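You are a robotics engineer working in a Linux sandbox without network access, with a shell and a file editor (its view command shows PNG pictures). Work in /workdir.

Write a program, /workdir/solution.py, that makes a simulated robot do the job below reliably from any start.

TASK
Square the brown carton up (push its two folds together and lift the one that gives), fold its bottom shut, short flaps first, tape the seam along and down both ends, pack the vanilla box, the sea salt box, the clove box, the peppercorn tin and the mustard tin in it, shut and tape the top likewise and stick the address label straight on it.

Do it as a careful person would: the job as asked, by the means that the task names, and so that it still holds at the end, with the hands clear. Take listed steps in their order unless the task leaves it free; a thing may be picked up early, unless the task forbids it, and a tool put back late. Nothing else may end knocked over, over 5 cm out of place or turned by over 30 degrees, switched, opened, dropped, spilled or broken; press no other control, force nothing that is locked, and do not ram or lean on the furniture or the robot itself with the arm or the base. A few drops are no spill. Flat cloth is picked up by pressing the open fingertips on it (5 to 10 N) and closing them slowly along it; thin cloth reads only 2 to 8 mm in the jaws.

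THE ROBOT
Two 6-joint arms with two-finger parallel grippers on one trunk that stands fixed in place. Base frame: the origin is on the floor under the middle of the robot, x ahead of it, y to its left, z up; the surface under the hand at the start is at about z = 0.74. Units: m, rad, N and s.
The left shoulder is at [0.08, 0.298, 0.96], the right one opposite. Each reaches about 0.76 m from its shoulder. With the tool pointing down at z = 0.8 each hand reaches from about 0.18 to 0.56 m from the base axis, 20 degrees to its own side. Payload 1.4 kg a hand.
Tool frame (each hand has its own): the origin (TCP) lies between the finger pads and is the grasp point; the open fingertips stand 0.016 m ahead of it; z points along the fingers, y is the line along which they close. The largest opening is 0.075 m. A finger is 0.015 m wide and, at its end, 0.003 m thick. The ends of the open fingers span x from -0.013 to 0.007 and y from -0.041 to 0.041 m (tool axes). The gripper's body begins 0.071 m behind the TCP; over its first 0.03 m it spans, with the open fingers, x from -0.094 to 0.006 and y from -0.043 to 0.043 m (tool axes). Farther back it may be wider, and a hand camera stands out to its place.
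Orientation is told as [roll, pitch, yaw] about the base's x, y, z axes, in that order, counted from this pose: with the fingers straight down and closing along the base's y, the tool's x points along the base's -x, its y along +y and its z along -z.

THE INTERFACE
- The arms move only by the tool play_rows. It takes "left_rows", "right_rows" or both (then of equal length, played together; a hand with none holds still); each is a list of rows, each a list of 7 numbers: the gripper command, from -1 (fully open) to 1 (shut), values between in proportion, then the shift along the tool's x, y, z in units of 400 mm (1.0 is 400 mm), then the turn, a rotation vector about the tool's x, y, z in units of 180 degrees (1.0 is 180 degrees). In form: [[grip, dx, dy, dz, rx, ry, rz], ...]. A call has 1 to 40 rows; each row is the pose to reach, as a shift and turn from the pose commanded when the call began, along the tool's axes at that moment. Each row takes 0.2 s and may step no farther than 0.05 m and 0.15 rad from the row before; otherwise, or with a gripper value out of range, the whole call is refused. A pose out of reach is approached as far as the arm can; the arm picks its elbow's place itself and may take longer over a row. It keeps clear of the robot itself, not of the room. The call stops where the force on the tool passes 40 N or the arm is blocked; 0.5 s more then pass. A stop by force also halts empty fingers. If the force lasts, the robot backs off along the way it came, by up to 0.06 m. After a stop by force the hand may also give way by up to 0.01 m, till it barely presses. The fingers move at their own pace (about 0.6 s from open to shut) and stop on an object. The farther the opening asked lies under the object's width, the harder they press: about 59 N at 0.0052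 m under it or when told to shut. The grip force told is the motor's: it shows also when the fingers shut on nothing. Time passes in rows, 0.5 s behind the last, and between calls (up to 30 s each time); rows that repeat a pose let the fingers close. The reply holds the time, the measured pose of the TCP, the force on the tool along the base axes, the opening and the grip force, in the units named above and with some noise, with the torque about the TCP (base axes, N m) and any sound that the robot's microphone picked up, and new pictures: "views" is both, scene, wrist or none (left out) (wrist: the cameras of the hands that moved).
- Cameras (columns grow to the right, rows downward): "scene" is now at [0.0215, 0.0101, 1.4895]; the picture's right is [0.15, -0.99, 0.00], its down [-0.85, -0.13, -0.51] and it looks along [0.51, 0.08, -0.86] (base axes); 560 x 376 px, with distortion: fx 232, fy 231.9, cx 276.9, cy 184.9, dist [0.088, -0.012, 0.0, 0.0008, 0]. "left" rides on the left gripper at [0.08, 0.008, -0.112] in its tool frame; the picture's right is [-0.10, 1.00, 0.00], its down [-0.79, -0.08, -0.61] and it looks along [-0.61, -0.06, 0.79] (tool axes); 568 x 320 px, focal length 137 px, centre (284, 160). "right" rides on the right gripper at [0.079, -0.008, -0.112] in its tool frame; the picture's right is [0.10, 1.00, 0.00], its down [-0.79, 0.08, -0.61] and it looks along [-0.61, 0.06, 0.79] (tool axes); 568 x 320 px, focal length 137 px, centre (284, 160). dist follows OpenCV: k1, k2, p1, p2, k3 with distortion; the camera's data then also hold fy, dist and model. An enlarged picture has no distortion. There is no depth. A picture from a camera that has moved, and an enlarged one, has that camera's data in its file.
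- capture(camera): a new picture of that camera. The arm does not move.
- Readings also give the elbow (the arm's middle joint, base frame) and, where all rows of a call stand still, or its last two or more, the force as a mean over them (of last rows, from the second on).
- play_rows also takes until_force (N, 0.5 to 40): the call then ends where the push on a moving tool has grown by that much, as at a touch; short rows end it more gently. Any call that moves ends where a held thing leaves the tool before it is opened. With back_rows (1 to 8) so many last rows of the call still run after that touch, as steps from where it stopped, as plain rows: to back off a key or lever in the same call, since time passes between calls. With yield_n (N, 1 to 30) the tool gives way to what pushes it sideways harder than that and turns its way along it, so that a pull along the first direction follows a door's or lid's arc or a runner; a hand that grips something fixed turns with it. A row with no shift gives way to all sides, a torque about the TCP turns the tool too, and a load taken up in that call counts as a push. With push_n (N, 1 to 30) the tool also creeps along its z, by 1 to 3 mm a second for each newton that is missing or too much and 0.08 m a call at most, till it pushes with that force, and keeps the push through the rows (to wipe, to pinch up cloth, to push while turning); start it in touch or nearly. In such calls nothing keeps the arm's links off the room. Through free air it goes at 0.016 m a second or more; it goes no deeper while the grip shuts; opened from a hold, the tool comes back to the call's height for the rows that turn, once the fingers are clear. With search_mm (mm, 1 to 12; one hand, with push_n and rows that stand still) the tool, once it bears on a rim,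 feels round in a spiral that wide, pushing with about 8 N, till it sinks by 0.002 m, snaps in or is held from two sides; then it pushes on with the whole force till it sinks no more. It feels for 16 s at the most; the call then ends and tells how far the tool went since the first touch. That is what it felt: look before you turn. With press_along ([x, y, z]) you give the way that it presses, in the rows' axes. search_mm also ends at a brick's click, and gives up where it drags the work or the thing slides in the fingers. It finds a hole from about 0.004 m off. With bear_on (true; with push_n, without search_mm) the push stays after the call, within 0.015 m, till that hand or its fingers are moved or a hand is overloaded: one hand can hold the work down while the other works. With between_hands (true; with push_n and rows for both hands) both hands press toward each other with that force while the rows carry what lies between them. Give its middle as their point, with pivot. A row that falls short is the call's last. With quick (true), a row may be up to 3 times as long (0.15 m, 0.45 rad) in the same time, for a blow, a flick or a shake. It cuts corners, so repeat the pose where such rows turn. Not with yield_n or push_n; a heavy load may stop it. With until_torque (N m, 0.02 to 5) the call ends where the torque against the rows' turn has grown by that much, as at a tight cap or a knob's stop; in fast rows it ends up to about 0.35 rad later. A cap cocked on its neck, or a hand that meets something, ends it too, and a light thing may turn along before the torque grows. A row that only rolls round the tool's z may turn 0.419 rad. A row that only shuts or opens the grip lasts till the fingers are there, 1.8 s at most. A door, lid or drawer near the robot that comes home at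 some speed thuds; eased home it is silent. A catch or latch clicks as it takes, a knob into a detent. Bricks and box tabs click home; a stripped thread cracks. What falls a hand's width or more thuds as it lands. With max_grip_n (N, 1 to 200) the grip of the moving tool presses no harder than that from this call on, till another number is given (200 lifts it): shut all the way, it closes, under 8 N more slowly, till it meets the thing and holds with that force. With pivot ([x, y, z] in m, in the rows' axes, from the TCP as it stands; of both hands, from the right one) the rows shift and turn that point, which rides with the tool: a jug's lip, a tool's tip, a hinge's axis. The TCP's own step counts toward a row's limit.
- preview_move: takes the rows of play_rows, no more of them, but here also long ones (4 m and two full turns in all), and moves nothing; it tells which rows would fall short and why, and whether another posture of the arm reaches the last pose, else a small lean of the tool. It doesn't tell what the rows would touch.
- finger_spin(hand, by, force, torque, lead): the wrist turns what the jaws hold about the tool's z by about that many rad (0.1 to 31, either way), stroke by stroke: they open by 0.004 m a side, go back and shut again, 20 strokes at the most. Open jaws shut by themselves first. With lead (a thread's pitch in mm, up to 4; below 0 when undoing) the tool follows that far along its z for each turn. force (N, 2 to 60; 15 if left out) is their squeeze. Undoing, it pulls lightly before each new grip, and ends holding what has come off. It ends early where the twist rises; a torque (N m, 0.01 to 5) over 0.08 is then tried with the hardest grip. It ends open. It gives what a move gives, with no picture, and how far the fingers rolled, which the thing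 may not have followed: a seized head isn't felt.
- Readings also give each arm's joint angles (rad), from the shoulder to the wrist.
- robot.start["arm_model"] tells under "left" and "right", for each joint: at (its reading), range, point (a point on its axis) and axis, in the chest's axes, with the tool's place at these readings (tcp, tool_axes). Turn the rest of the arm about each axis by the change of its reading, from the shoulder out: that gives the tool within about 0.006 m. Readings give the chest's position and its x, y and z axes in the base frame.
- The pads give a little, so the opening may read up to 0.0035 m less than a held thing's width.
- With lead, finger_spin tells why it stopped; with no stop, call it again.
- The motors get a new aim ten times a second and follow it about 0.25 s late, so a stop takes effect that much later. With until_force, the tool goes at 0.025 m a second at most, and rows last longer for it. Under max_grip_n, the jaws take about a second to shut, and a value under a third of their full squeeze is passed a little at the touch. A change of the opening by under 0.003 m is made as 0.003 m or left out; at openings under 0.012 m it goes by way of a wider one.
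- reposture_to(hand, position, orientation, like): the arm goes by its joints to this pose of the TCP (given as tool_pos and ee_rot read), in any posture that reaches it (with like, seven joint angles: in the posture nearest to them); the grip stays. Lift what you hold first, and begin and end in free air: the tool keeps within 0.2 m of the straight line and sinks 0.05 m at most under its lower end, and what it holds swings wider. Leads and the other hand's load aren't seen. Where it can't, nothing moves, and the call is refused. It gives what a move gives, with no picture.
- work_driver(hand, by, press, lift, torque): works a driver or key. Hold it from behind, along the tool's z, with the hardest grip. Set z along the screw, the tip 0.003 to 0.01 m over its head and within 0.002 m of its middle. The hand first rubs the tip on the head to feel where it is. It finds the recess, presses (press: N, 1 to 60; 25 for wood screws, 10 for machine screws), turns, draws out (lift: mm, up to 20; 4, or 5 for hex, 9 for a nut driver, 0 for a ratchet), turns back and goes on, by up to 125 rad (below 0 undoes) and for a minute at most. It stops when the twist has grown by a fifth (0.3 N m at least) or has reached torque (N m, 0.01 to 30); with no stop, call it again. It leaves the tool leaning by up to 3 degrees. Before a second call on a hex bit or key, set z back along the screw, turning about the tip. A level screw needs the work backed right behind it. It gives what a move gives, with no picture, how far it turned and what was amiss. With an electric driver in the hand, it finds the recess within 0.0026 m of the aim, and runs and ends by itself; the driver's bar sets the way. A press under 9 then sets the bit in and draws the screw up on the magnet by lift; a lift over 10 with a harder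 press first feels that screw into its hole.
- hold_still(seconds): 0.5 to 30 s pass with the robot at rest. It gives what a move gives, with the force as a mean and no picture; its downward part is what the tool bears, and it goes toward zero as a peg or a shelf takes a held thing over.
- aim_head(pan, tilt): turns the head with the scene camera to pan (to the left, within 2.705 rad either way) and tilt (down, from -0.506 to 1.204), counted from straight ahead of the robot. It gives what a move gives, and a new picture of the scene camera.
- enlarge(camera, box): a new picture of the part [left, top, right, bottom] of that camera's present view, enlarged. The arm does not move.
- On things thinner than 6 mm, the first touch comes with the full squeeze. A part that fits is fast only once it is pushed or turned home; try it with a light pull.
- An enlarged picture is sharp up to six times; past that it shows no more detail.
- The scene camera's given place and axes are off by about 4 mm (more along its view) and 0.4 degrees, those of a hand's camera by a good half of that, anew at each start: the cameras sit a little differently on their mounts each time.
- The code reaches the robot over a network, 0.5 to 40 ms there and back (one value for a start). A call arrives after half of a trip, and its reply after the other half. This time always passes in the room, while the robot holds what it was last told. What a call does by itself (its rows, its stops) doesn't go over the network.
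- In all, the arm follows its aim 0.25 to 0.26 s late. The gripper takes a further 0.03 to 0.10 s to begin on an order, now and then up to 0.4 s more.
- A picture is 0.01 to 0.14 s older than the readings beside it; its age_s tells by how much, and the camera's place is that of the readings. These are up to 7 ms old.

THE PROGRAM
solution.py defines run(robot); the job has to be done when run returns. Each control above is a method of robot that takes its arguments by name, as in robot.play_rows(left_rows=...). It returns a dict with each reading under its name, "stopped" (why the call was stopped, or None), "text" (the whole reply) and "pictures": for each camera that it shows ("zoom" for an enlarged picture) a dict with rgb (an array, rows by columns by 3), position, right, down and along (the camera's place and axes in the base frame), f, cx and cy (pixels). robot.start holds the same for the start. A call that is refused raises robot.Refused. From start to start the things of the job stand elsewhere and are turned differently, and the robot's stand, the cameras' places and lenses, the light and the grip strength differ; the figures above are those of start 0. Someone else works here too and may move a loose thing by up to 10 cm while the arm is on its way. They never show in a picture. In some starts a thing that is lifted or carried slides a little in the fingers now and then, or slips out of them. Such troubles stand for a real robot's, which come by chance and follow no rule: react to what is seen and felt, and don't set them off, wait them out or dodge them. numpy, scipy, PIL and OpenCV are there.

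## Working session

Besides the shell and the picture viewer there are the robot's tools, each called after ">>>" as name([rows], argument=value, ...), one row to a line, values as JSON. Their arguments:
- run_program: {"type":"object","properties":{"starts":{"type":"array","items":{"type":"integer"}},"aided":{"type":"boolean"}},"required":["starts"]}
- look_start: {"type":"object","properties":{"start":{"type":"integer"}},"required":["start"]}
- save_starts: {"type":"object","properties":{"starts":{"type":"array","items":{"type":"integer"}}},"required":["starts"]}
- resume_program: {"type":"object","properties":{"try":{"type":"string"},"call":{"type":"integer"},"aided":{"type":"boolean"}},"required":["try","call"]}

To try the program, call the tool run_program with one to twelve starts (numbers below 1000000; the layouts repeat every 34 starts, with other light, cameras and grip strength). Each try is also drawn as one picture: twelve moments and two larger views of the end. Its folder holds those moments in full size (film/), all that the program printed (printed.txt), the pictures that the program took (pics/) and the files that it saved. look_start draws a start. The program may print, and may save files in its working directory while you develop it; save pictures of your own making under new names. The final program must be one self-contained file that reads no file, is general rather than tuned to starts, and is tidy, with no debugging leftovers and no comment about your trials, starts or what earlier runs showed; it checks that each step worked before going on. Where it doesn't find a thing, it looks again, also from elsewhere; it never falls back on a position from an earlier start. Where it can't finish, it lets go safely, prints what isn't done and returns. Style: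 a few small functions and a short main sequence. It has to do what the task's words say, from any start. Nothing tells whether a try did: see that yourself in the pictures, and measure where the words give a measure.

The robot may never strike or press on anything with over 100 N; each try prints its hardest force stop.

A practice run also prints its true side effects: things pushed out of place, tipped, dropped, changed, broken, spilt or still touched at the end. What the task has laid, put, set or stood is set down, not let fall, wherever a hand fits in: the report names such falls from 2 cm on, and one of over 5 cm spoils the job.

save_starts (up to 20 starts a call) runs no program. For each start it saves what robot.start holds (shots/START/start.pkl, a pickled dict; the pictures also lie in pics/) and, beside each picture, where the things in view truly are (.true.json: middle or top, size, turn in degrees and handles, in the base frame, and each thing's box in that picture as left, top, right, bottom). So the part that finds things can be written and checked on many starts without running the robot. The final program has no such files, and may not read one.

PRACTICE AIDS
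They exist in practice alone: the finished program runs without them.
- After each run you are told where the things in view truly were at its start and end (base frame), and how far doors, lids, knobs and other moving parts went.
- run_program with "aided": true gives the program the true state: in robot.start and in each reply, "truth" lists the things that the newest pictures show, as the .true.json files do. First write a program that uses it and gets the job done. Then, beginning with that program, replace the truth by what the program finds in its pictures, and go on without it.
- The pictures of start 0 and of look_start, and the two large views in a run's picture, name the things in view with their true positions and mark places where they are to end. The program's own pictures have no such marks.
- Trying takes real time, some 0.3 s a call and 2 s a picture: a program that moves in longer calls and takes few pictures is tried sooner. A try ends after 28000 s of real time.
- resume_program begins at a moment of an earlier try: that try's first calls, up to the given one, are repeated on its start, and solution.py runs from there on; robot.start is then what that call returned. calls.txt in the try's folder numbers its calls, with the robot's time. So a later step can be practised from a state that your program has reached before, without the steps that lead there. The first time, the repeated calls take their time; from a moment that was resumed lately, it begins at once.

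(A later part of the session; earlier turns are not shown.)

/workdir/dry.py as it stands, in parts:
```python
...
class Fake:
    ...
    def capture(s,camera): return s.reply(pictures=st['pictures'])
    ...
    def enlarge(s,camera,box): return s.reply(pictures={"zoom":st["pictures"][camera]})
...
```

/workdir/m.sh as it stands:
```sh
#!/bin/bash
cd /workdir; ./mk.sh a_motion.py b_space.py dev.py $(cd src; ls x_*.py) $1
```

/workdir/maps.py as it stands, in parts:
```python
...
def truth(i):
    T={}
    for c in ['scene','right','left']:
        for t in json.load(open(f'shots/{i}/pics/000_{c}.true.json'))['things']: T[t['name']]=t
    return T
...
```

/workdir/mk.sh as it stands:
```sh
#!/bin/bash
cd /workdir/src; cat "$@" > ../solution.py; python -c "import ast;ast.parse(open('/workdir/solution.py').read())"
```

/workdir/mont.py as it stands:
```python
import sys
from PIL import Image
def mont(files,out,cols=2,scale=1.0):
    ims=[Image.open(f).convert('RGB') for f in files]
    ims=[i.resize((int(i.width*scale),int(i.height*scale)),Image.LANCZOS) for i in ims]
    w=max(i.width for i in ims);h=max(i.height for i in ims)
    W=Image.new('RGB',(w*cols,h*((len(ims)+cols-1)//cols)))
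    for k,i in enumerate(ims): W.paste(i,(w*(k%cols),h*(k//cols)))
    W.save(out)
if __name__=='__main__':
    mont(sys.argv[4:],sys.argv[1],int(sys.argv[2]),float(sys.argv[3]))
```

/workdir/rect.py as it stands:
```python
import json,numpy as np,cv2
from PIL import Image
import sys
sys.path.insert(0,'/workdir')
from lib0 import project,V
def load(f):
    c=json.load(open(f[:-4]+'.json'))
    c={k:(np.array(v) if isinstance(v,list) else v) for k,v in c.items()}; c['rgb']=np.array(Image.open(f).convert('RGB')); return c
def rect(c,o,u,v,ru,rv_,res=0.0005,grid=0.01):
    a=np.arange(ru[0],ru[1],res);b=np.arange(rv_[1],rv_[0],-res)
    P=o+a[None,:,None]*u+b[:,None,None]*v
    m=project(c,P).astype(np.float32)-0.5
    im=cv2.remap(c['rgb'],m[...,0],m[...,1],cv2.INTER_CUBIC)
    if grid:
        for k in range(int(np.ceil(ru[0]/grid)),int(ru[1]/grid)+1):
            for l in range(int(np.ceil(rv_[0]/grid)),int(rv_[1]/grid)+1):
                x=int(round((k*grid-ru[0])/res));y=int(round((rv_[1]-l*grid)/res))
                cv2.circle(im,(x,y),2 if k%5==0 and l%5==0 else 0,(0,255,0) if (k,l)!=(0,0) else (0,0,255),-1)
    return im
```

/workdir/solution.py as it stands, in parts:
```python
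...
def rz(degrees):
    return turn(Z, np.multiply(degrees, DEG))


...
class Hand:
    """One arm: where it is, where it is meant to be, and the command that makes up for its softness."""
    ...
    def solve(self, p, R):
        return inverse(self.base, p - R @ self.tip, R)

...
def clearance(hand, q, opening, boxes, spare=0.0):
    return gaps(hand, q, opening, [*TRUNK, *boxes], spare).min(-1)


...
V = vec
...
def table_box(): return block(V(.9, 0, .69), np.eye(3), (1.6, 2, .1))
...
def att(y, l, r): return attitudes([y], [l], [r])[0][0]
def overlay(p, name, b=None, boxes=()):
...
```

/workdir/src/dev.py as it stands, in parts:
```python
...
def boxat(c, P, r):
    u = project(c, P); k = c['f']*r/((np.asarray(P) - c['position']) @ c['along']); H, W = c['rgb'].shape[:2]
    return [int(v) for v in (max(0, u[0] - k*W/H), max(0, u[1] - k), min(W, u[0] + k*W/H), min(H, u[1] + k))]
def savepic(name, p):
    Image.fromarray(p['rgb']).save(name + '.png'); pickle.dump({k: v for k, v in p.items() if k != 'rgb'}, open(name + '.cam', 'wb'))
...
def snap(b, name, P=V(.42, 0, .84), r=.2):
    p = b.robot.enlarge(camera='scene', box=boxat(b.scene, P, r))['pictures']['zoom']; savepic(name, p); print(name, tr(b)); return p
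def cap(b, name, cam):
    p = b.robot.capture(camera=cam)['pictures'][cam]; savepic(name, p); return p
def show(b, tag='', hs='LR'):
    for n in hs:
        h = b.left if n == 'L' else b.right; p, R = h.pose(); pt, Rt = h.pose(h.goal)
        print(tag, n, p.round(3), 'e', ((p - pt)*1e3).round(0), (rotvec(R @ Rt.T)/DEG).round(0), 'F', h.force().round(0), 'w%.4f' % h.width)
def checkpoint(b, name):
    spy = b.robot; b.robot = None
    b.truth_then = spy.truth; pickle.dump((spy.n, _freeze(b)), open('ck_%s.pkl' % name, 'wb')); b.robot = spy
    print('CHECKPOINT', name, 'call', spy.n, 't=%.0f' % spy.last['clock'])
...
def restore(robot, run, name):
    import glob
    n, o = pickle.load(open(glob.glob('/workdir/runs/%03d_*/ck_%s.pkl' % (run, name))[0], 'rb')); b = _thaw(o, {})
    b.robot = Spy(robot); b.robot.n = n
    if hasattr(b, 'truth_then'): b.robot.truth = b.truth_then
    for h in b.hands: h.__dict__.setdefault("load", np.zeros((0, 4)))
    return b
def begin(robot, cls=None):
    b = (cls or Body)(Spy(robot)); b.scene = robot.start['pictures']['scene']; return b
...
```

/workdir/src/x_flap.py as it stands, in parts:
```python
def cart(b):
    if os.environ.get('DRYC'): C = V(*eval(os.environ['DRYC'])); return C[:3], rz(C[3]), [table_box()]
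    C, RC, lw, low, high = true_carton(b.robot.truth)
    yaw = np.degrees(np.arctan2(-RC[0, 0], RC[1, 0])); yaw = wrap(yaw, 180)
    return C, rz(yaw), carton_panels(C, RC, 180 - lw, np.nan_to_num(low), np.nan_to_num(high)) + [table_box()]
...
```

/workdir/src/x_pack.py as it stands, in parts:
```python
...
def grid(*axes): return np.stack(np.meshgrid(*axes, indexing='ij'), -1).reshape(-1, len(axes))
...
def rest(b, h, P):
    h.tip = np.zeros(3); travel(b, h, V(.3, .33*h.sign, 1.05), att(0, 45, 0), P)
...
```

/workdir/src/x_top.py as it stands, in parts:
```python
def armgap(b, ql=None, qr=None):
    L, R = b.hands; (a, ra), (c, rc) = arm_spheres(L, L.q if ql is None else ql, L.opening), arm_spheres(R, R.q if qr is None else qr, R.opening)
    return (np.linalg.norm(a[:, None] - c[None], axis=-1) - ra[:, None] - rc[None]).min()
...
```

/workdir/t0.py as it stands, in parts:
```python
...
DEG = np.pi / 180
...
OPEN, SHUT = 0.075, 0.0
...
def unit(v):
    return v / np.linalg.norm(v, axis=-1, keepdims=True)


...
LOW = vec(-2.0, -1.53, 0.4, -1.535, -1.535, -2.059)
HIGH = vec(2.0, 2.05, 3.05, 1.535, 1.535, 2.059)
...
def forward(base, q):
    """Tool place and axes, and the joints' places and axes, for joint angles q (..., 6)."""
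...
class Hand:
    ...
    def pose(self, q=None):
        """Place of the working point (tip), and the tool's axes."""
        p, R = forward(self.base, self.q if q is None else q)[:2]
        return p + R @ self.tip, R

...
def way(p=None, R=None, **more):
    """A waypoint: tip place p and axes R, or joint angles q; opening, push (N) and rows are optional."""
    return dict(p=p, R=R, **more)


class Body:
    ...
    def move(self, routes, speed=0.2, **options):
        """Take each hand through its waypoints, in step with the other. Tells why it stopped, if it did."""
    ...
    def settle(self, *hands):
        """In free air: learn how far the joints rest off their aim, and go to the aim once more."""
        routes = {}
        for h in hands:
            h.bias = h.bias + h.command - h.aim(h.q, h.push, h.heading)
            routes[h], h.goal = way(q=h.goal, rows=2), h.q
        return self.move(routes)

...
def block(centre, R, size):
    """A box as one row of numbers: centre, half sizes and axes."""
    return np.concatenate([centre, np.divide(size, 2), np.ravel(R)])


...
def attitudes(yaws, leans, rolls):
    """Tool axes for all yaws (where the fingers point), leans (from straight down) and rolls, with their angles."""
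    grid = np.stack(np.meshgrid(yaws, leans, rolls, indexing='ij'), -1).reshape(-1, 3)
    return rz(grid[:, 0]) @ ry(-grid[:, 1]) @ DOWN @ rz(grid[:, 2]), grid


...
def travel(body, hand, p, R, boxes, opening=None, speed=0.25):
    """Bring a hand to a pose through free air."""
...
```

```bash
cd /workdir; cat > t.py <<'EOF'
import runpy,pickle,numpy as np
globals().update(runpy.run_path('solution.py'))
from maps import truth
st=pickle.load(open('shots/30/start.pkl','rb')); L=Hand('left',st);R=Hand('right',st)
R.tip=V(-.003,0,.016)
for i in range(34):
    t=truth(i)['address label']; G=rz(t['yaw']+90); p=V(*t['centre'])+G@V(-.041,0,0); out=[]
    for a in (10,20,30,40,50,60):
      for roll in (90,-90):
        q,m=R.solve(np.array([p,p+G@V(-.03,0,.0)]),G@att(0,90-a,roll)); c=clearance(R,q,.03,[table_box()]).min()
        out.append('%4.0f'%(c*1e3) if m.min()>.02 else '   -')
    print('%2d'%i,p.round(2),'%4d'%(t['yaw']+90),*out)
C=V(.467,0,.7925);F=rz(66)
for x in (-.035,.035):
  print([ (a,roll,R.solve(C+F@V(x,.041,.065),F@att(-90,90-a,roll))[1].round(2)) for a in (20,30,45) for roll in (90,-90)])
EOF
python t.py | sed 's/np.float64//g'
```

```text
 0 [ 0.51 -0.28  0.82]    0    -    -    -   29   58   59   61   61   64   64   66   66
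 1 [ 0.51 -0.26  0.82]    5    -    -    -   26   59   57   61   61   64   64   66   66
 2 [ 0.64 -0.32  0.82]   15   49   49   58   58   59   59   61   61   64   64   66   66
 3 [ 0.42 -0.33  0.82]   16    -    -  -16    -   27    2   61   39   64   64   66   66
 4 [ 0.64 -0.27  0.82]   10   49   49   58   58   59   59   61   61   64   64   66   66
 5 [ 0.48 -0.25  0.82]    4    -    -    -    -   32   31   61   61   64   64   66   66
 6 [ 0.48 -0.36  0.82]    4    -    -   12    -   46   34   61   61   64   64   66   66
 7 [ 0.55 -0.35  0.82]  -13    -    -   58   58   59   59   61   61   64   64   66   66
 8 [ 0.56 -0.28  0.82]    0    -    -   58   58   59   59   61   61   64   64   66   66
 9 [ 0.43 -0.3   0.82]    3    -    -    -    -   10    7   50   46   64   64   66   66
10 [ 0.36 -0.2   0.82]   -7    -    -    -  -47    -  -24    -    8    -   40    -   66
11 [ 0.58 -0.41  0.82]   -2   49    -   58   58   59   59   61   61   64   64   66   66
12 [ 0.55 -0.25  0.82]  -30   49   49   58   58    -   59    -   61    -   64    -   66
13 [ 0.56 -0.32  0.82]    0    -    -   58   58   59   59   61   61   64   64   66   66
14 [ 0.56 -0.42  0.82]   13   49    -   58   58   59   59   61   61   64   64   66   66
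15 [ 0.5  -0.31  0.82]    7    -    -   30    -   59   48   61   61   64   64   66   66
16 [ 0.57 -0.27  0.82]    8    -    -   58   58   59   59   61   61   64   64   66   66
17 [ 0.59 -0.31  0.82]   10   49    -   58   58   59   59   61   61   64   64   66   66
18 [ 0.41 -0.21  0.82]    2    -    -    -    -    -   -1   33   36   64   64   66   66
19 [ 0.43 -0.27  0.82]    6    -    -    -    -   11    8   53   46   64   64   66   66
20 [ 0.6  -0.3   0.82]  -12    -   49   58   58   59   59   61   61   64   64   66   66
21 [ 0.51 -0.29  0.82]   -6    -    -    -   38   57   59   61   61   64   64   66   66
22 [ 0.56 -0.18  0.82]   -5    -   49   58   58   59   59   61   61   64   64   66   66
23 [ 0.56 -0.36  0.82]   -2    -    -   58   58   59   59   61   61   64   64   66   66
24 [ 0.63 -0.17  0.82]   -2   49   49   58   58   59   59   61   61   64   64   66   66
25 [ 0.56 -0.34  0.82]    1    -    -   58   58   59   59   61   61   64   64   66   66
26 [ 0.55 -0.35  0.82]   -4    -    -   58   58   59   59   61   61   64   64   66   66
27 [ 0.46 -0.42  0.82]    0    -    -   -3    -   35   24   61   61   64   64   66   66
28 [ 0.55 -0.21  0.82]   -8    -   49   58   58   59   59   61   61   64   64   66   66
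29 [ 0.53 -0.3   0.82]  -10    -    -   41   58   59   59   61   61   64   64   66   66
30 [ 0.56 -0.38  0.82]    0    -    -   58   58   59   59   61   61   64   64   66   66
31 [ 0.55 -0.2   0.82]   -3    -    -   58   58   59   59   61   61   64   64   66   66
32 [ 0.62 -0.29  0.82]    0   49   49   58   58   59   59   61   61   64   64   66   66
33 [ 0.51 -0.3   0.82]   -5    -    -    -   32   54   59   61   61   64   64   66   66
[(20, 90, (-0.79)), (20, -90, (0.32)), (30, 90, (-0.81)), (30, -90, (0.5)), (45, 90, (-0.78)), (45, -90, (0.74))]
[(20, 90, (-0.84)), (20, -90, (0.32)), (30, 90, (-0.85)), (30, -90, (0.49)), (45, 90, (-0.83)), (45, -90, (0.32))]
```

```bash
cd /workdir && cat > src/x_label.py <<'EOF'
def zoom(b, name, cam, P, r):
    c = b.robot.capture(camera=cam)['pictures'][cam] if cam != 'scene' else b.scene
    p = b.robot.enlarge(camera=cam, box=boxat(c, P, r))['pictures']['zoom']; savepic(name, p); return p
def lab(b):
    t = b.robot.truth.get('address label'); return t and {k: t[k] for k in ('centre', 'size', 'yaw', 'tilt', 'foot_top_z')}
def pinch(b, centre, yaw, a=45):
    L, R = b.hands; C, F, P = cart(b); G = rz(yaw); R.tip = V(-.003, 0, .016); A = G @ att(0, 90 - a, -90)
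    T = centre + G @ V(-.041, 0, 0); P = P + [block(centre + G @ V(.026, 0, -.0375), G, (.118, .12, .075)), block(V(.483, -.492, .769), rz(4), (.307, .125, .058))]
    travel(b, R, T + G @ V(-.04, 0, .005), A, P, .05); b.settle(R); cap(b, 'w0', 'right')
    b.move({R: way(T)}, .05); b.settle(R); show(b, hs='R'); snap(b, 'p0', T, .08)
    b.move({R: way(opening=0, rows=5)}); snap(b, 'p1', T, .08); print(lab(b))
    b.move({R: way(T + G @ V(-.03, 0, .01))}, .04); snap(b, 'p2', T, .1); print(lab(b)); show(b, hs='R')
    b.move({R: way(T + G @ V(-.06, 0, .11))}, .06); snap(b, 'p3', T + .07*Z, .1); print(lab(b)); cap(b, 'w1', 'right')
EOF
cat > src/e15.py <<'EOF'
def run(robot):
    b = restore(robot, 46, 'taped'); L, R = b.hands; C, F, P = cart(b)
    R.tip = V(0, 0, -.112); T = C + F @ V(0, -.108, 0)
    Rs, g = attitudes(range(-30, 100, 15), range(0, 60, 10), range(-120, 121, 15)); R.tip = V(.08, -.008, -.112); best = []
    for p in (V(.62, -.15, .92), V(.64, -.12, .95)):
        q, m = R.solve(p, Rs); look = Rs @ V(-.61, .06, .79) @ unit(T - p); c = clearance(R, q, OPEN, P + [block(V(.7, -.1, .76), np.eye(3), (.2, .4, .05)), block(V(.626, -.375, .777), np.eye(3), (.12, .12, .075))])
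        s = np.where((m > .05) & (c > .02), look, -9); i = s.argmax(); best.append((s[i], p, Rs[i], g[i]))
    s, p, A, g = max(best, key=lambda x: x[0]); print(s, p, g)
    travel(b, R, p, A, P); zoom(b, 'far', 'right', T, .08)
    pinch(b, V(.6, -.375, .815), 0)
    checkpoint(b, 'label')
EOF
./m.sh e15.py && DRY=1 W=.0 python dry.py 30 2>&1 | grep -v '^$'| tail -12
```

```text
0.7750892714428086 [ 0.62 -0.15  0.92] [ 90  50 -30]
p0 
p1 
{'centre': [0.6, -0.375, 0.815], 'size': [0.076, 0.114, 0.0], 'yaw': -90.0, 'tilt': 0, 'foot_top_z': [0.814, 0.816]}
p2 
{'centre': [0.6, -0.375, 0.815], 'size': [0.076, 0.114, 0.0], 'yaw': -90.0, 'tilt': 0, 'foot_top_z': [0.814, 0.816]}
p3 
{'centre': [0.6, -0.375, 0.815], 'size': [0.076, 0.114, 0.0], 'yaw': -90.0, 'tilt': 0, 'foot_top_z': [0.814, 0.816]}
CHECKPOINT label call 313 t=16
DRY OK t=16
```

>>> resume_program(try="046_start30", call=297, aided=true)

```text
start 30: the program ran to its end; ended at 801 s after 16 calls; force stops 1, the hardest at 40 N; side effects: pc label is still touched; picture: runs/047_start30/film.png
truly, at the start (base frame, m): brown carton middle [0.441, -0.007, 0.742], turned -90.0 degrees; vanilla box middle [0.63, 0.241, 0.753], turned 88.0 degrees; brown carton inside top [0.396, -0.007, 0.818], turned -90.0 degrees; sea salt box middle [0.624, 0.038, 0.76], turned -25.0 degrees; clove box middle [0.67, -0.112, 0.758], turned -67.0 degrees; peppercorn tin middle [0.475, 0.169, 0.76], turned 166.0 degrees; mustard tin middle [0.38, 0.342, 0.76], turned 124.0 degrees; address label middle [0.6, -0.375, 0.815], turned -90.0 degrees; brown carton back bottom flap middle [0.352, -0.157, 0.751], turned to 0.0 degrees (shut 90.0, open 0.0); brown carton back wall middle [0.441, -0.157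, 0.751], turned to 178.0 degrees (shut 90.0, open 0.0); brown carton back top flap middle [0.529, -0.157, 0.751], turned to 0.0 degrees (shut 90.0, open 0.0); brown carton front bottom flap middle [0.352, -0.007, 0.742], turned to 0.0 degrees (shut 90.0, open 0.0); brown carton left bottom flap middle [0.356, 0.023, 0.748], turned to 0.0 degrees (shut 90.0, open 0.0); brown carton left wall middle [0.441, 0.023, 0.748], turned to 2.0 degrees (shut 90.0, open 0.0); brown carton left top flap middle [0.526, 0.023, 0.748], turned to 0.0 degrees (shut 90.0, open 0.0); label feeder middle [0.626, -0.375, 0.777], turned -90.0 degrees
truly, at the end (base frame, m): brown carton middle [0.496, 0.072, 0.792], turned -22.0 degrees; vanilla box middle [0.63, 0.241, 0.753], turned 88.0 degrees; sea salt box middle [0.626, 0.043, 0.76], turned -31.0 degrees; clove box middle [0.67, -0.112, 0.758], turned -67.0 degrees; peppercorn tin middle [0.517, -0.053, 0.767], turned -160.0 degrees; address label middle [0.521, -0.378, 0.881], turned -91.0 degrees; red tape gun middle [0.483, -0.492, 0.769], turned 4.0 degrees; label feeder middle [0.626, -0.375, 0.777], turned -90.0 degrees; brown carton back wall middle [0.444, -0.073, 0.792], turned to 92.2 degrees (shut 90.0, open 0.0); brown carton back top flap middle [0.458, -0.037, 0.843], turned to 90.0 degrees (shut 90.0, open 0.0); brown carton right top flap middle [0.533, -0.027, 0.839], turned to 90.0 degrees (shut 90.0, open 0.0); brown carton right wall middle [0.569, -0.039, 0.792], turned to 87.8 degrees (shut 90.0, open 0.0); brown carton left top flap middle [0.407, 0.026, 0.839], turned to 90.0 degrees (shut 90.0, open 0.0); brown carton left wall middle [0.37, 0.039, 0.792], turned to 87.8 degrees (shut 90.0, open 0.0);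 brown carton front top flap middle [0.482, 0.037, 0.843], turned to 90.3 degrees (shut 90.0, open 0.0)
truly, parts that move: brown carton back bottom flap turns from 90 (shut) to 0 (open) degrees: 0 at the start, 0 to 90 on the way, 90 at the end; brown carton back wall turns from 90 (shut) to 0 (open) degrees: 178 at the start, 92.1 to 178 on the way, 92.2 at the end; brown carton back top flap turns from 90 (shut) to 0 (open) degrees: 0 at the start, 0 to 90.3 on the way, 90 at the end; brown carton front bottom flap turns from 90 (shut) to 0 (open) degrees: 0 at the start, 0 to 0 on the way, 0 at the end; brown carton left bottom flap turns from 90 (shut) to 0 (open) degrees: 0 at the start, 0 to 89.7 on the way, 89.7 at the end; brown carton left wall turns from 90 (shut) to 0 (open) degrees: 2 at the start, 2 to 87.9 on the way, 87.8 at the end; brown carton left top flap turns from 90 (shut) to 0 (open) degrees: 0 at the start, 0 to 90 on the way, 90 at the end; brown carton front top flap turns from 90 (shut) to 0 (open) degrees: 89.2 at the start, 89.2 to 90.3 on the way, 90.3 at the end
0.7750892714428086 [ 0.62 -0.15  0.92] [ 90  50 -30]
 R [ 0.557 -0.375  0.812] e [-2.  0. -3.] [ 0.  0. -0.] F [-0.  0.  0.] w0.0497
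p0 C[0.467 0.001 0.792] yaw68.4 up+z tilt0 lw87.8 bot ?,?,?,? top 90,90,90,90
STOP 307 play_rows stopped in row 2 (right hand): the force on the tool passed its limit at 40 N (the readings are from after the stop); the commanded pose is now the measured one
p1 C[0.467 0.001 0.792] yaw68.4 up+z tilt0 lw87.8 bot ?,?,?,? top 90,90,90,90
{'centre': [0.612, -0.376, 0.83], 'size': [0.076, 0.114, 0.0], 'yaw': -91.0, 'tilt': 1, 'foot_top_z': [0.815, 0.844]}
p2 C[0.467 0.001 0.792] yaw68.4 up+z tilt0 lw87.8 bot ?,?,?,? top 90,90,90,90
{'centre': [0.567, -0.377, 0.823], 'size': [0.076, 0.114, 0.0], 'yaw': -91.0, 'tilt': 33, 'foot_top_z': [0.804, 0.843]}
 R [ 0.531 -0.377  0.827] e [ 2. -2.  2.] [-0. -1. -0.] F [-3.  1.  2.] w0.0000
p3 C[0.467 0.001 0.792] yaw68.4 up+z tilt0 lw87.8 bot ?,?,?,? top 90,90,90,90
{'centre': [0.522, -0.378, 0.881], 'size': [0.076, 0.114, 0.0], 'yaw': -91.0, 'tilt': 54, 'foot_top_z': [0.836, 0.926]}
CHECKPOINT label call 313 t=801
```

```bash
cd /workdir/runs/047_start30 && python ../../mont.py m.png 3 1 far.png p0.png p1.png p2.png p3.png w0.png; grep '^#307' replies.txt | cut -c1-900
```

```text
#307 play_rows clock: 796.1 | left_tool_pos: [0.3034, 0.3307, 1.0526] | left_ee_rot: [0.0, -0.799, 0.003] | left_wrist_force: [-0.4, -0.2, 0.2] | left_mean force: [1.1, 0.15, 0.86] | left_torque: [0.03, 0.0, 0.02] | left_width: 0.0196 | left_finger_force: 0.2 | left_joint angles: [-0.194, -0.627, 0.0, 2.122, 0.855, 1.435, -0.133] | left_elbow: [-0.0722, 0.2739, 1.1739] | right_tool_pos: [0.5593, -0.3782, 0.8494] | right_ee_rot: [-0.857, 0.012, 1.567] | right_wrist_force: [0.4, 0.0, -0.8] | right_mean force: [-3.76, 0.95, 3.47] | right_torque: [0.05, 0.01, 0.01] | right_width: 0.0003 | right_finger_force: 57.8 | right_joint angles: [-0.087, 0.506, 0.0, 2.129,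 -0.349, 1.515, -1.635] | right_elbow: [0.207, -0.3129, 1.1911] | right joints allow a turn about the tool's z of: [3.84, -0.349] | chest position: [-0.0, 0.0, 0.96] | chest axes: [[1.0, 0.0, 0.0], [0.0, 1.0, 0.0], [0.0, 0.0, 1.0]] | 
```

View /workdir/runs/047_start30/m.png

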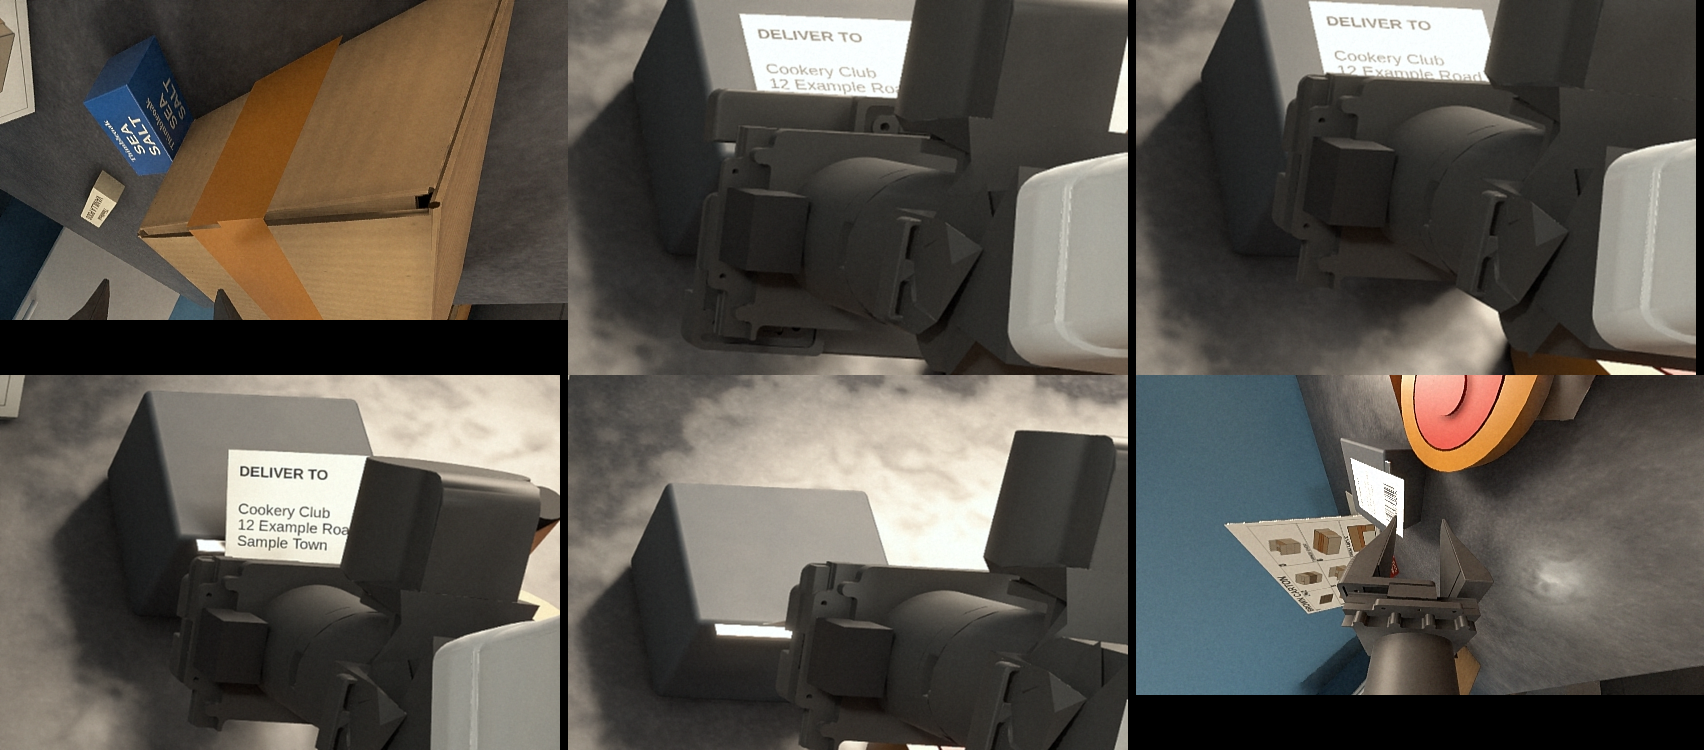

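```bash
cd /workdir && cat > t.py <<'EOF'
import runpy,pickle,numpy as np
globals().update(runpy.run_path('solution.py'))
d='runs/047_start30/'
def ld(n): c=pickle.load(open(d+n+'.cam','rb')); c['rgb']=np.array(Image.open(d+n+'.png')); return c
c=ld('w0'); k=3
c2=dict(c,rgb=cv2.resize(c['rgb'],None,fx=k,fy=k,interpolation=cv2.INTER_CUBIC),f=c['f']*k,cx=c['cx']*k-.5,cy=c['cy']*k-.5)
overlay(c2,'pics/a',None,[block(V(.6,-.375,.815),np.eye(3),(.114,.076,0)),block(V(.626,-.375,.7775),np.eye(3),(.118,.12,.075))])
Image.open('pics/a.png').crop((500,100,1200,760)).save('pics/a.png'); print({k:v for k,v in c.items() if k!='rgb'})
c=ld('far'); overlay(c,'pics/b',None,[block(V(.467,.001,.7925),rz(68.3),(.157,.217,.105))])
EOF
python t.py; python mont.py pics/m.png 2 1 pics/a.png pics/b.png
```

```text
{'position': array([ 0.4351, -0.4554,  0.9127]), 'right': array([-0.7032, -0.0999, -0.704 ]), 'down': array([-0.4918,  0.7834,  0.3801]), 'along': array([ 0.5135,  0.6134, -0.6   ]), 'f': 137.3, 'cx': 284.0, 'cy': 160.0, 'age_s': 0.124}
```

View /workdir/pics/m.png

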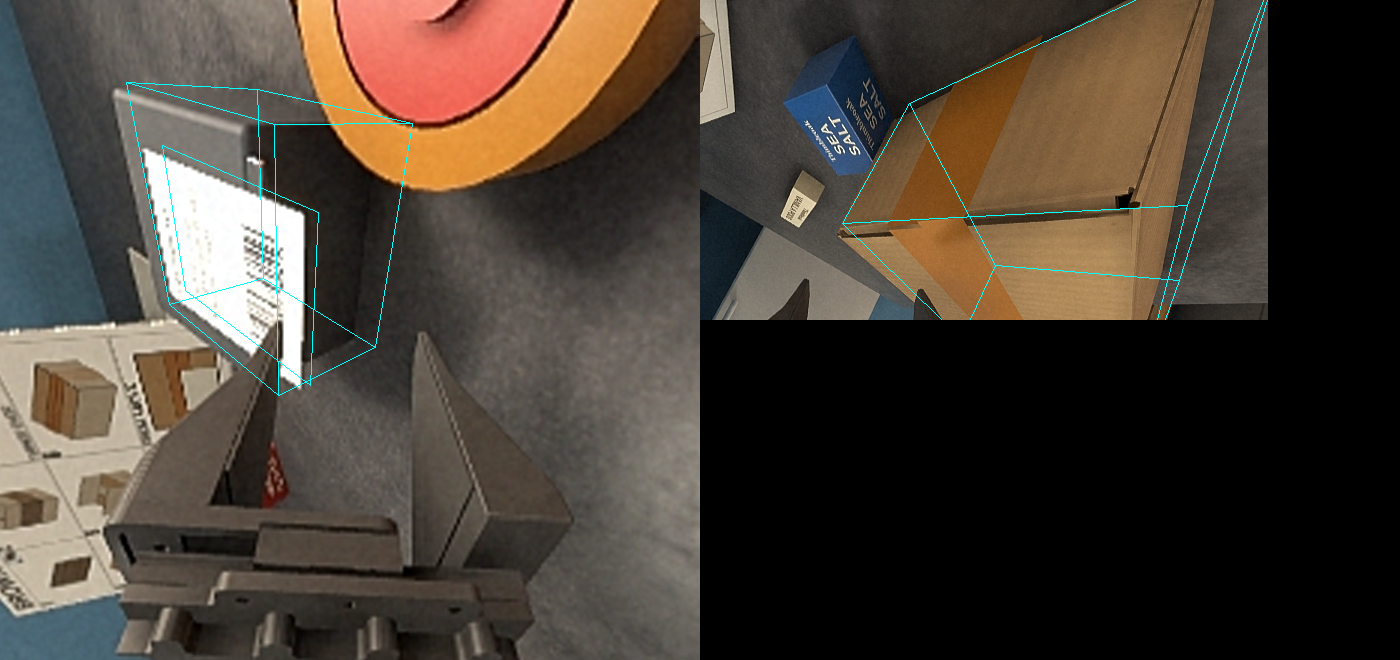

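```bash
cd /workdir; cat >> src/x_label.py <<'EOF'
def stick(b, free=.09, a=25, x=-.033):
    L, R = b.hands; C, F, P = cart(b); top = lambda x, y, z: C + F @ V(x, y, .0535 + z); A = F @ att(-90, 90 - a, -90)
    hold = lambda t: top(x, -.057 + free*np.cos(t*DEG), .005 + free*np.sin(t*DEG))
    R.load = np.array([[-.003 + s, 0, .016 + l, .02] for s in (-.025, .025) for l in (.03, .08)])
    travel(b, R, hold(45) + .03*Z, A, P); b.settle(R); print(lab(b)); snap(b, 'l0', top(0, 0, 0), .13); print(lab(b))
    b.move({R: [way(hold(t)) for t in (40, 30, 20, 10, 0)]}, .04); R.load = np.zeros((0, 4)); show(b, hs='R'); snap(b, 'l1', top(0, 0, 0), .13); print(lab(b))
    L.tip = V(0, 0, .016); B = F @ att(-170, 45, 0)
    travel(b, L, top(x, -.035, .04), B, P, .02); b.settle(L)
    b.move({L: [way(top(x, -.035, .003)), way(push=(0, 0, -9), rows=3)]}, .05); print('gap', armgap(b)); zoom(b, 'l2', 'left', top(x, 0, 0), .1); print(lab(b))
    checkpoint(b, 'pressed')
    n = A[:, 1]*np.sign(A[2, 1])
    b.move({R: [way(hold(0) + .01*n, opening=.02, rows=4), way(hold(0) + .01*n + F @ V(0, .05, 0))]}, .04); show(b, hs='R'); zoom(b, 'l3', 'left', top(x, 0, 0), .1); print(lab(b))
    b.move({R: way(hold(0) + F @ V(-.06, .07, .07))}); rest(b, R, P)
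    snap(b, 'l4', top(0, 0, 0), .13)
    b.move({L: way(top(x, .05, .003))}, .04); b.move({L: [way(push=(0, 0, 0)), way(top(x + .03, .05, .08))]}); snap(b, 'l5', top(0, 0, 0), .13); print(lab(b))
    zoom(b, 'l6', 'left', top(x, 0, 0), .1)
EOF
cat > src/e15.py <<'EOF'
def run(robot):
    b = restore(robot, 47, 'label'); L, R = b.hands
    stick(b)
EOF
./m.sh e15.py && DRY=1 W=.0 python dry.py 30 2>&1 | grep -v "^$\|centre"| tail -12
```

```text
l0 
l1 
gap 0.02842475802962391
CHECKPOINT pressed call 323 t=14
l4 
l5 
DRY OK t=25
```

```bash
cd /workdir && cat > t.py <<'EOF'
import runpy,pickle,numpy as np
globals().update(runpy.run_path('solution.py'))
st=pickle.load(open('shots/30/start.pkl','rb')); L=Hand('left',st);R=Hand('right',st)
class B: hands=(L,R)
L.tip = V(0, 0, .016); R.tip = V(-.003, 0, .016);L.opening=.02;R.opening=.02
C=V(.467,0,.7925);F=rz(66);top = lambda x, y, z: C + F @ V(x, y, .0535 + z)
qr,m=R.solve(top(-.033,.04,.005),F@att(-90,65,-90)); print(qr.round(2))
for yaw in (-90,-105,-120,-135,-150):
    out=[]
    for lean in (30,45,55):
      for roll in (0,45,-45):
        ql,m=L.solve(top(-.033,-.04,0),att(yaw,lean,roll)); out.append('%3.0f(%4.1f)'%(armgap(B,ql,qr)*1e3,m))
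    print(yaw,*out)
EOF
python t.py
```

```text
[ 1.05  0.86  1.51  0.57  1.12 -0.23]
-90  32( 0.4)  39( 0.4)   4(-0.1)  41( 0.8)  34( 0.4)  29( 0.6)  40( 0.7)  25( 0.5)  38( 0.7)
-105  -6(-0.2)  39( 0.1)   0(-0.7)  41( 0.4)  35( 0.0)  18(-0.2)  52( 0.5)  32( 0.0)  32( 0.0)
-120  -6(-0.7)  16(-0.3)  -3(-1.4)  12(-0.6)  30(-0.4)  10(-1.4)  23(-0.7)  32(-0.5)   9(-1.5)
-135  -8(-1.3)   0(-0.6)  -8(-2.1)   3(-1.7)  17(-1.0)  -2(-2.5)  -0(-2.1)  11(-1.4)  -1(-2.9)
-150 -11(-1.8)  -0(-1.3) -15(-2.7)  -3(-2.6)  -1(-2.0)  -1(-3.5)   2(-3.2)  -1(-2.6)  -4(-4.1)
```

```bash
cd /workdir && sed -i 's/B = F @ att(-170, 45, 0)/B = att(-103, 56, 0)/; s/top(x, -.035, /top(x, -.04, /g' src/x_label.py; ./m.sh e15.py && DRY=1 W=.0 python dry.py 30 2>&1 | grep -v "^$\|centre"| tail -12
```

```text
l0 
l1 
gap 0.03527932123864349
CHECKPOINT pressed call 323 t=14
l4 
l5 
DRY OK t=25
```

>>> resume_program(try="047_start30", call=313, aided=true)

```text
start 30: the program ran to its end; ended at 828 s after 21 calls; force stops 1, the hardest at 40 N; side effects: none; picture: runs/048_start30/film.png
truly, at the start (base frame, m): brown carton middle [0.441, -0.007, 0.742], turned -90.0 degrees; vanilla box middle [0.63, 0.241, 0.753], turned 88.0 degrees; brown carton inside top [0.396, -0.007, 0.818], turned -90.0 degrees; sea salt box middle [0.624, 0.038, 0.76], turned -25.0 degrees; clove box middle [0.67, -0.112, 0.758], turned -67.0 degrees; peppercorn tin middle [0.475, 0.169, 0.76], turned 166.0 degrees; mustard tin middle [0.38, 0.342, 0.76], turned 124.0 degrees; address label middle [0.6, -0.375, 0.815], turned -90.0 degrees; brown carton back bottom flap middle [0.352, -0.157, 0.751], turned to 0.0 degrees (shut 90.0, open 0.0); brown carton back wall middle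 [0.441, -0.157, 0.751], turned to 178.0 degrees (shut 90.0, open 0.0); brown carton back top flap middle [0.529, -0.157, 0.751], turned to 0.0 degrees (shut 90.0, open 0.0); brown carton front bottom flap middle [0.352, -0.007, 0.742], turned to 0.0 degrees (shut 90.0, open 0.0); brown carton left bottom flap middle [0.356, 0.023, 0.748], turned to 0.0 degrees (shut 90.0, open 0.0); brown carton left wall middle [0.441, 0.023, 0.748], turned to 2.0 degrees (shut 90.0, open 0.0); brown carton left top flap middle [0.526, 0.023, 0.748], turned to 0.0 degrees (shut 90.0, open 0.0); label feeder middle [0.626, -0.375, 0.777], turned -90.0 degrees
truly, at the end (base frame, m): brown carton middle [0.497, 0.073, 0.792], turned -22.0 degrees; vanilla box middle [0.63, 0.241, 0.753], turned 88.0 degrees; clove box middle [0.67, -0.112, 0.758], turned -67.0 degrees; address label middle [0.468, -0.041, 0.845], turned -112.0 degrees; brown carton left top flap middle [0.407, 0.028, 0.839], turned to 89.9 degrees (shut 90.0, open 0.0); brown carton front top flap middle [0.482, 0.038, 0.843], turned to 90.2 degrees (shut 90.0, open 0.0); brown carton back top flap middle [0.458, -0.036, 0.843], turned to 90.1 degrees (shut 90.0, open 0.0); brown carton left wall middle [0.371, 0.041, 0.792], turned to 87.8 degrees (shut 90.0, open 0.0); brown carton back wall middle [0.444, -0.071, 0.792], turned to 92.2 degrees (shut 90.0, open 0.0); brown carton right wall middle [0.569, -0.039, 0.792], turned to 87.8 degrees (shut 90.0, open 0.0); red tape gun middle [0.483, -0.492, 0.769], turned 4.0 degrees; carton leaflet middle [0.819, -0.055, 0.873], turned -90.0 degrees; label feeder middle [0.626, -0.375, 0.777], turned -90.0 degrees
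truly, parts that move: brown carton back bottom flap turns from 90 (shut) to 0 (open) degrees: 0 at the start, 0 to 0 on the way, 0 at the end; brown carton back wall turns from 90 (shut) to 0 (open) degrees: 178 at the start, 92.2 to 178 on the way, 92.2 at the end; brown carton back top flap turns from 90 (shut) to 0 (open) degrees: 0 at the start, 0 to 90.1 on the way, 90.1 at the end; brown carton front bottom flap turns from 90 (shut) to 0 (open) degrees: 0 at the start, 0 to 0 on the way, 0 at the end; brown carton left bottom flap turns from 90 (shut) to 0 (open) degrees: 0 at the start, 0 to 89.7 on the way, 89.7 at the end; brown carton left wall turns from 90 (shut) to 0 (open) degrees: 2 at the start, 2 to 87.8 on the way, 87.8 at the end; brown carton left top flap turns from 90 (shut) to 0 (open) degrees: 0 at the start, 0 to 90 on the way, 89.9 at the end; brown carton front top flap turns from 90 (shut) to 0 (open) degrees: 90.3 at the start, 90.2 to 90.3 on the way, 90.2 at the end
{'centre': [0.482, -0.046, 0.914], 'size': [0.076, 0.114, 0.0], 'yaw': -112.0, 'tilt': 38, 'foot_top_z': [0.88, 0.948]}
l0 C[0.467 0.001 0.792] yaw68.4 up+z tilt0 lw87.8 bot ?,90,?,? top 90,90,90,90
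{'centre': [0.482, -0.046, 0.914], 'size': [0.076, 0.114, 0.0], 'yaw': -112.0, 'tilt': 38, 'foot_top_z': [0.88, 0.948]}
 R [ 0.426 -0.019  0.857] e [ 2. -1.  6.] [-0. -1. -0.] F [-2.  0. -1.] w0.0003
l1 C[0.468 0.001 0.792] yaw68.3 up+z tilt0 lw87.8 bot ?,?,?,? top 90,90,90,90
{'centre': [0.469, -0.043, 0.853], 'size': [0.076, 0.114, 0.0], 'yaw': -112.0, 'tilt': 2, 'foot_top_z': [0.845, 0.862]}
gap 0.055091711933555235
{'centre': [0.47, -0.042, 0.852], 'size': [0.076, 0.114, 0.0], 'yaw': -112.0, 'tilt': 0, 'foot_top_z': [0.845, 0.86]}
CHECKPOINT pressed call 323 t=815
 R [ 0.383 -0.003  0.859] e [ 2. -2. -1.] [-0. -0. -0.] F [-3.  1.  1.] w0.0203
{'centre': [0.468, -0.041, 0.845], 'size': [0.076, 0.114, 0.0], 'yaw': -112.0, 'tilt': 0, 'foot_top_z': [0.845, 0.846]}
l4 C[0.468 0.002 0.792] yaw67.8 up+z tilt0 lw87.8 bot ?,90,?,? top 90,90,90,90
l5 C[0.468 0.002 0.792] yaw67.9 up+z tilt0 lw87.8 bot ?,90,?,? top 90,90,90,90
{'centre': [0.468, -0.041, 0.845], 'size': [0.076, 0.114, 0.0], 'yaw': -112.0, 'tilt': 0, 'foot_top_z': [0.845, 0.845]}
```

```bash
cd /workdir; cd runs/048_start30 && python ../../mont.py m.png 3 1 l1.png l2.png l3.png l4.png l5.png l6.png
```

```text
(no output)
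```

View /workdir/runs/048_start30/m.png

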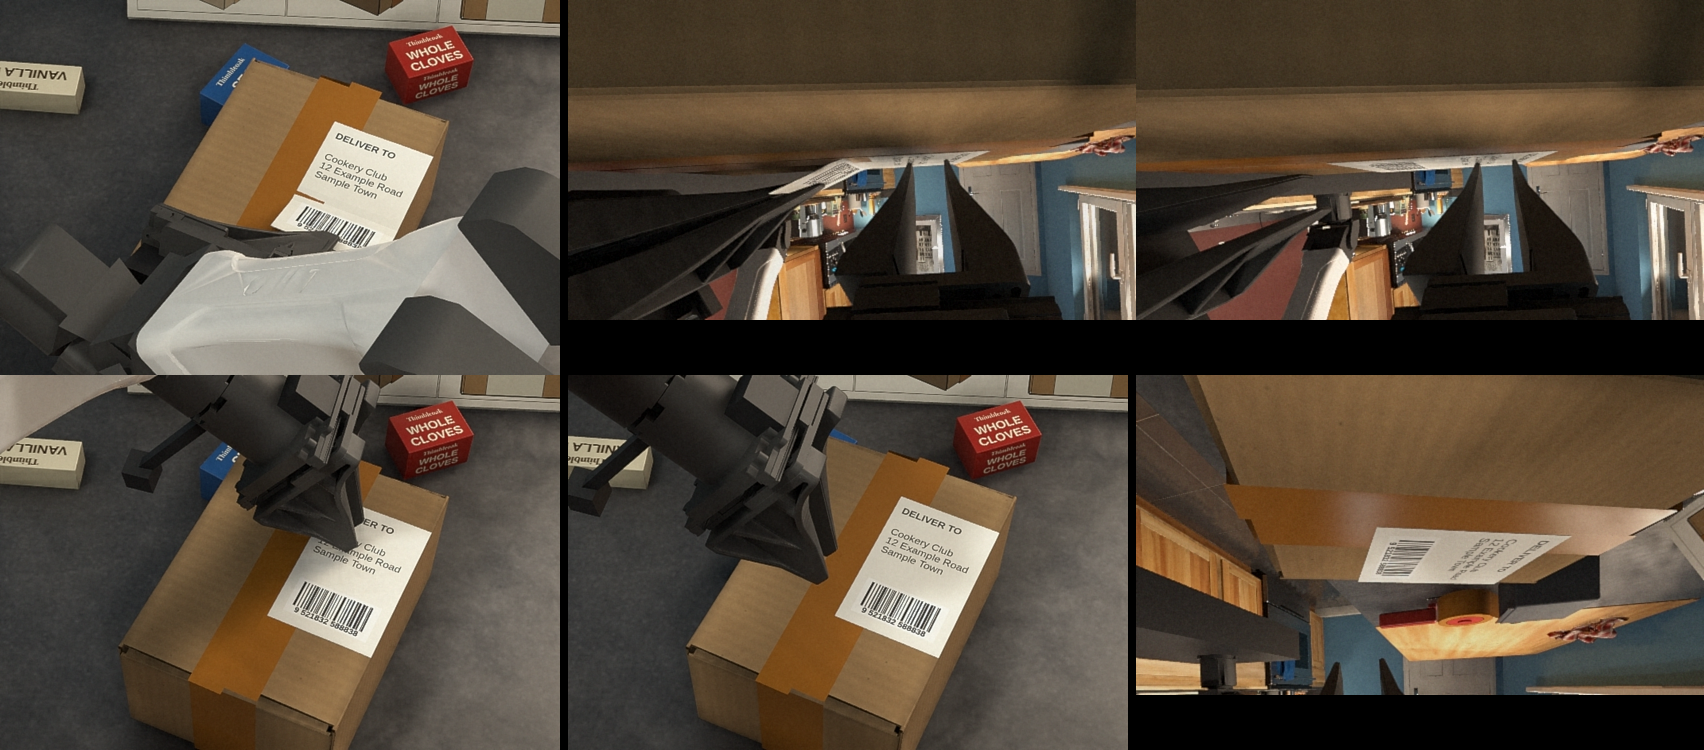

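```bash
cd /workdir && cat > src/e16.py <<'EOF'
CAM = {h: (V(.08, .008*s, -.112), np.array([[-.1*s, 1, 0], [-.79, -.08*s, -.61], [-.61, -.06*s, .79]]).T) for h, s in (('left', 1), ('right', -1))}
def run(robot):
    b = begin(robot); L, R = b.hands; t = b.robot.truth['brown carton inside']; F = rz(t['yaw'] + 90)
    C = V(*t['top'][:2], .745) + F @ V(.045, -.075, 0); corners = C + grid((-.126, .126), (-.18, .18), [0]) @ F.T
    P = [block(V(.7, 0, .72), np.eye(3), (1.2, 2, .22)), block(V(.85, 0, .9), np.eye(3), (.4, .7, .4))]
    rng = np.random.default_rng(1); log = []
    for h in (R, L): h.tip = np.zeros(3); travel(b, h, V(.25, .45*h.sign, 1.1), att(30*h.sign, 45, 0), P)
    log.append(('scene', b.robot.capture(camera='scene'), None))
    log.append(('zoom', b.robot.enlarge(camera='scene', box=boxat(b.scene, C, .2)), None))
    for h in b.hands:
        n = 20000; q = LOW + .1 + rng.random((n, 6))*(HIGH - LOW - .2); q[:, 0] = -h.sign*rng.uniform(-.4, 1.1, n); q[:, 1] = rng.uniform(-.6, 1.2, n)
        p, A = forward(h.base, q)[:2]; cp = p + A @ CAM[h.side][0]; cR = A @ CAM[h.side][1]
        v = (corners[None] - cp[:, None]) @ cR; u = 137*v[..., :2]/v[..., 2:]
        ok = (v[..., 2] > .05).all(1) & (np.abs(u[..., 0]) < 260).all(1) & (np.abs(u[..., 1]) < 150).all(1) & (u[..., 1] < 40).all(1) & (np.linalg.norm(cp - C, axis=1) < .42) & (cp[:, 2] > .92) & (A[:, 2, 2] < -.3)
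        q = q[ok]; q = q[clearance(h, q, OPEN, P) > .03]; print(h.side, len(q))
        pick = [q[0]]
        for k in range(13): pick.append(q[np.linalg.norm(q[:, None] - np.array(pick)[None], axis=-1).min(1).argmax()])
        for k, x in enumerate(pick + pick[:2][::-1]):
            try: travel(b, h, *h.pose(x), P, speed=.35)
            except Failed as e: print(e); continue
            log.append((h.side, b.robot.capture(camera=h.side), h.command.copy()))
        travel(b, h, V(.25, .45*h.sign, 1.1), att(30*h.sign, 45, 0), P)
    pickle.dump((C, F, log), open('cal.pkl', 'wb'))
EOF
./m.sh e16.py && DRY=1 python dry.py 30 2>&1 | tail; DRY=1 python dry.py 5 2>&1 | tail -4
```

```text
left 20
right 35
DRY OK t=144
left 22
right 20
DRY OK t=147
```

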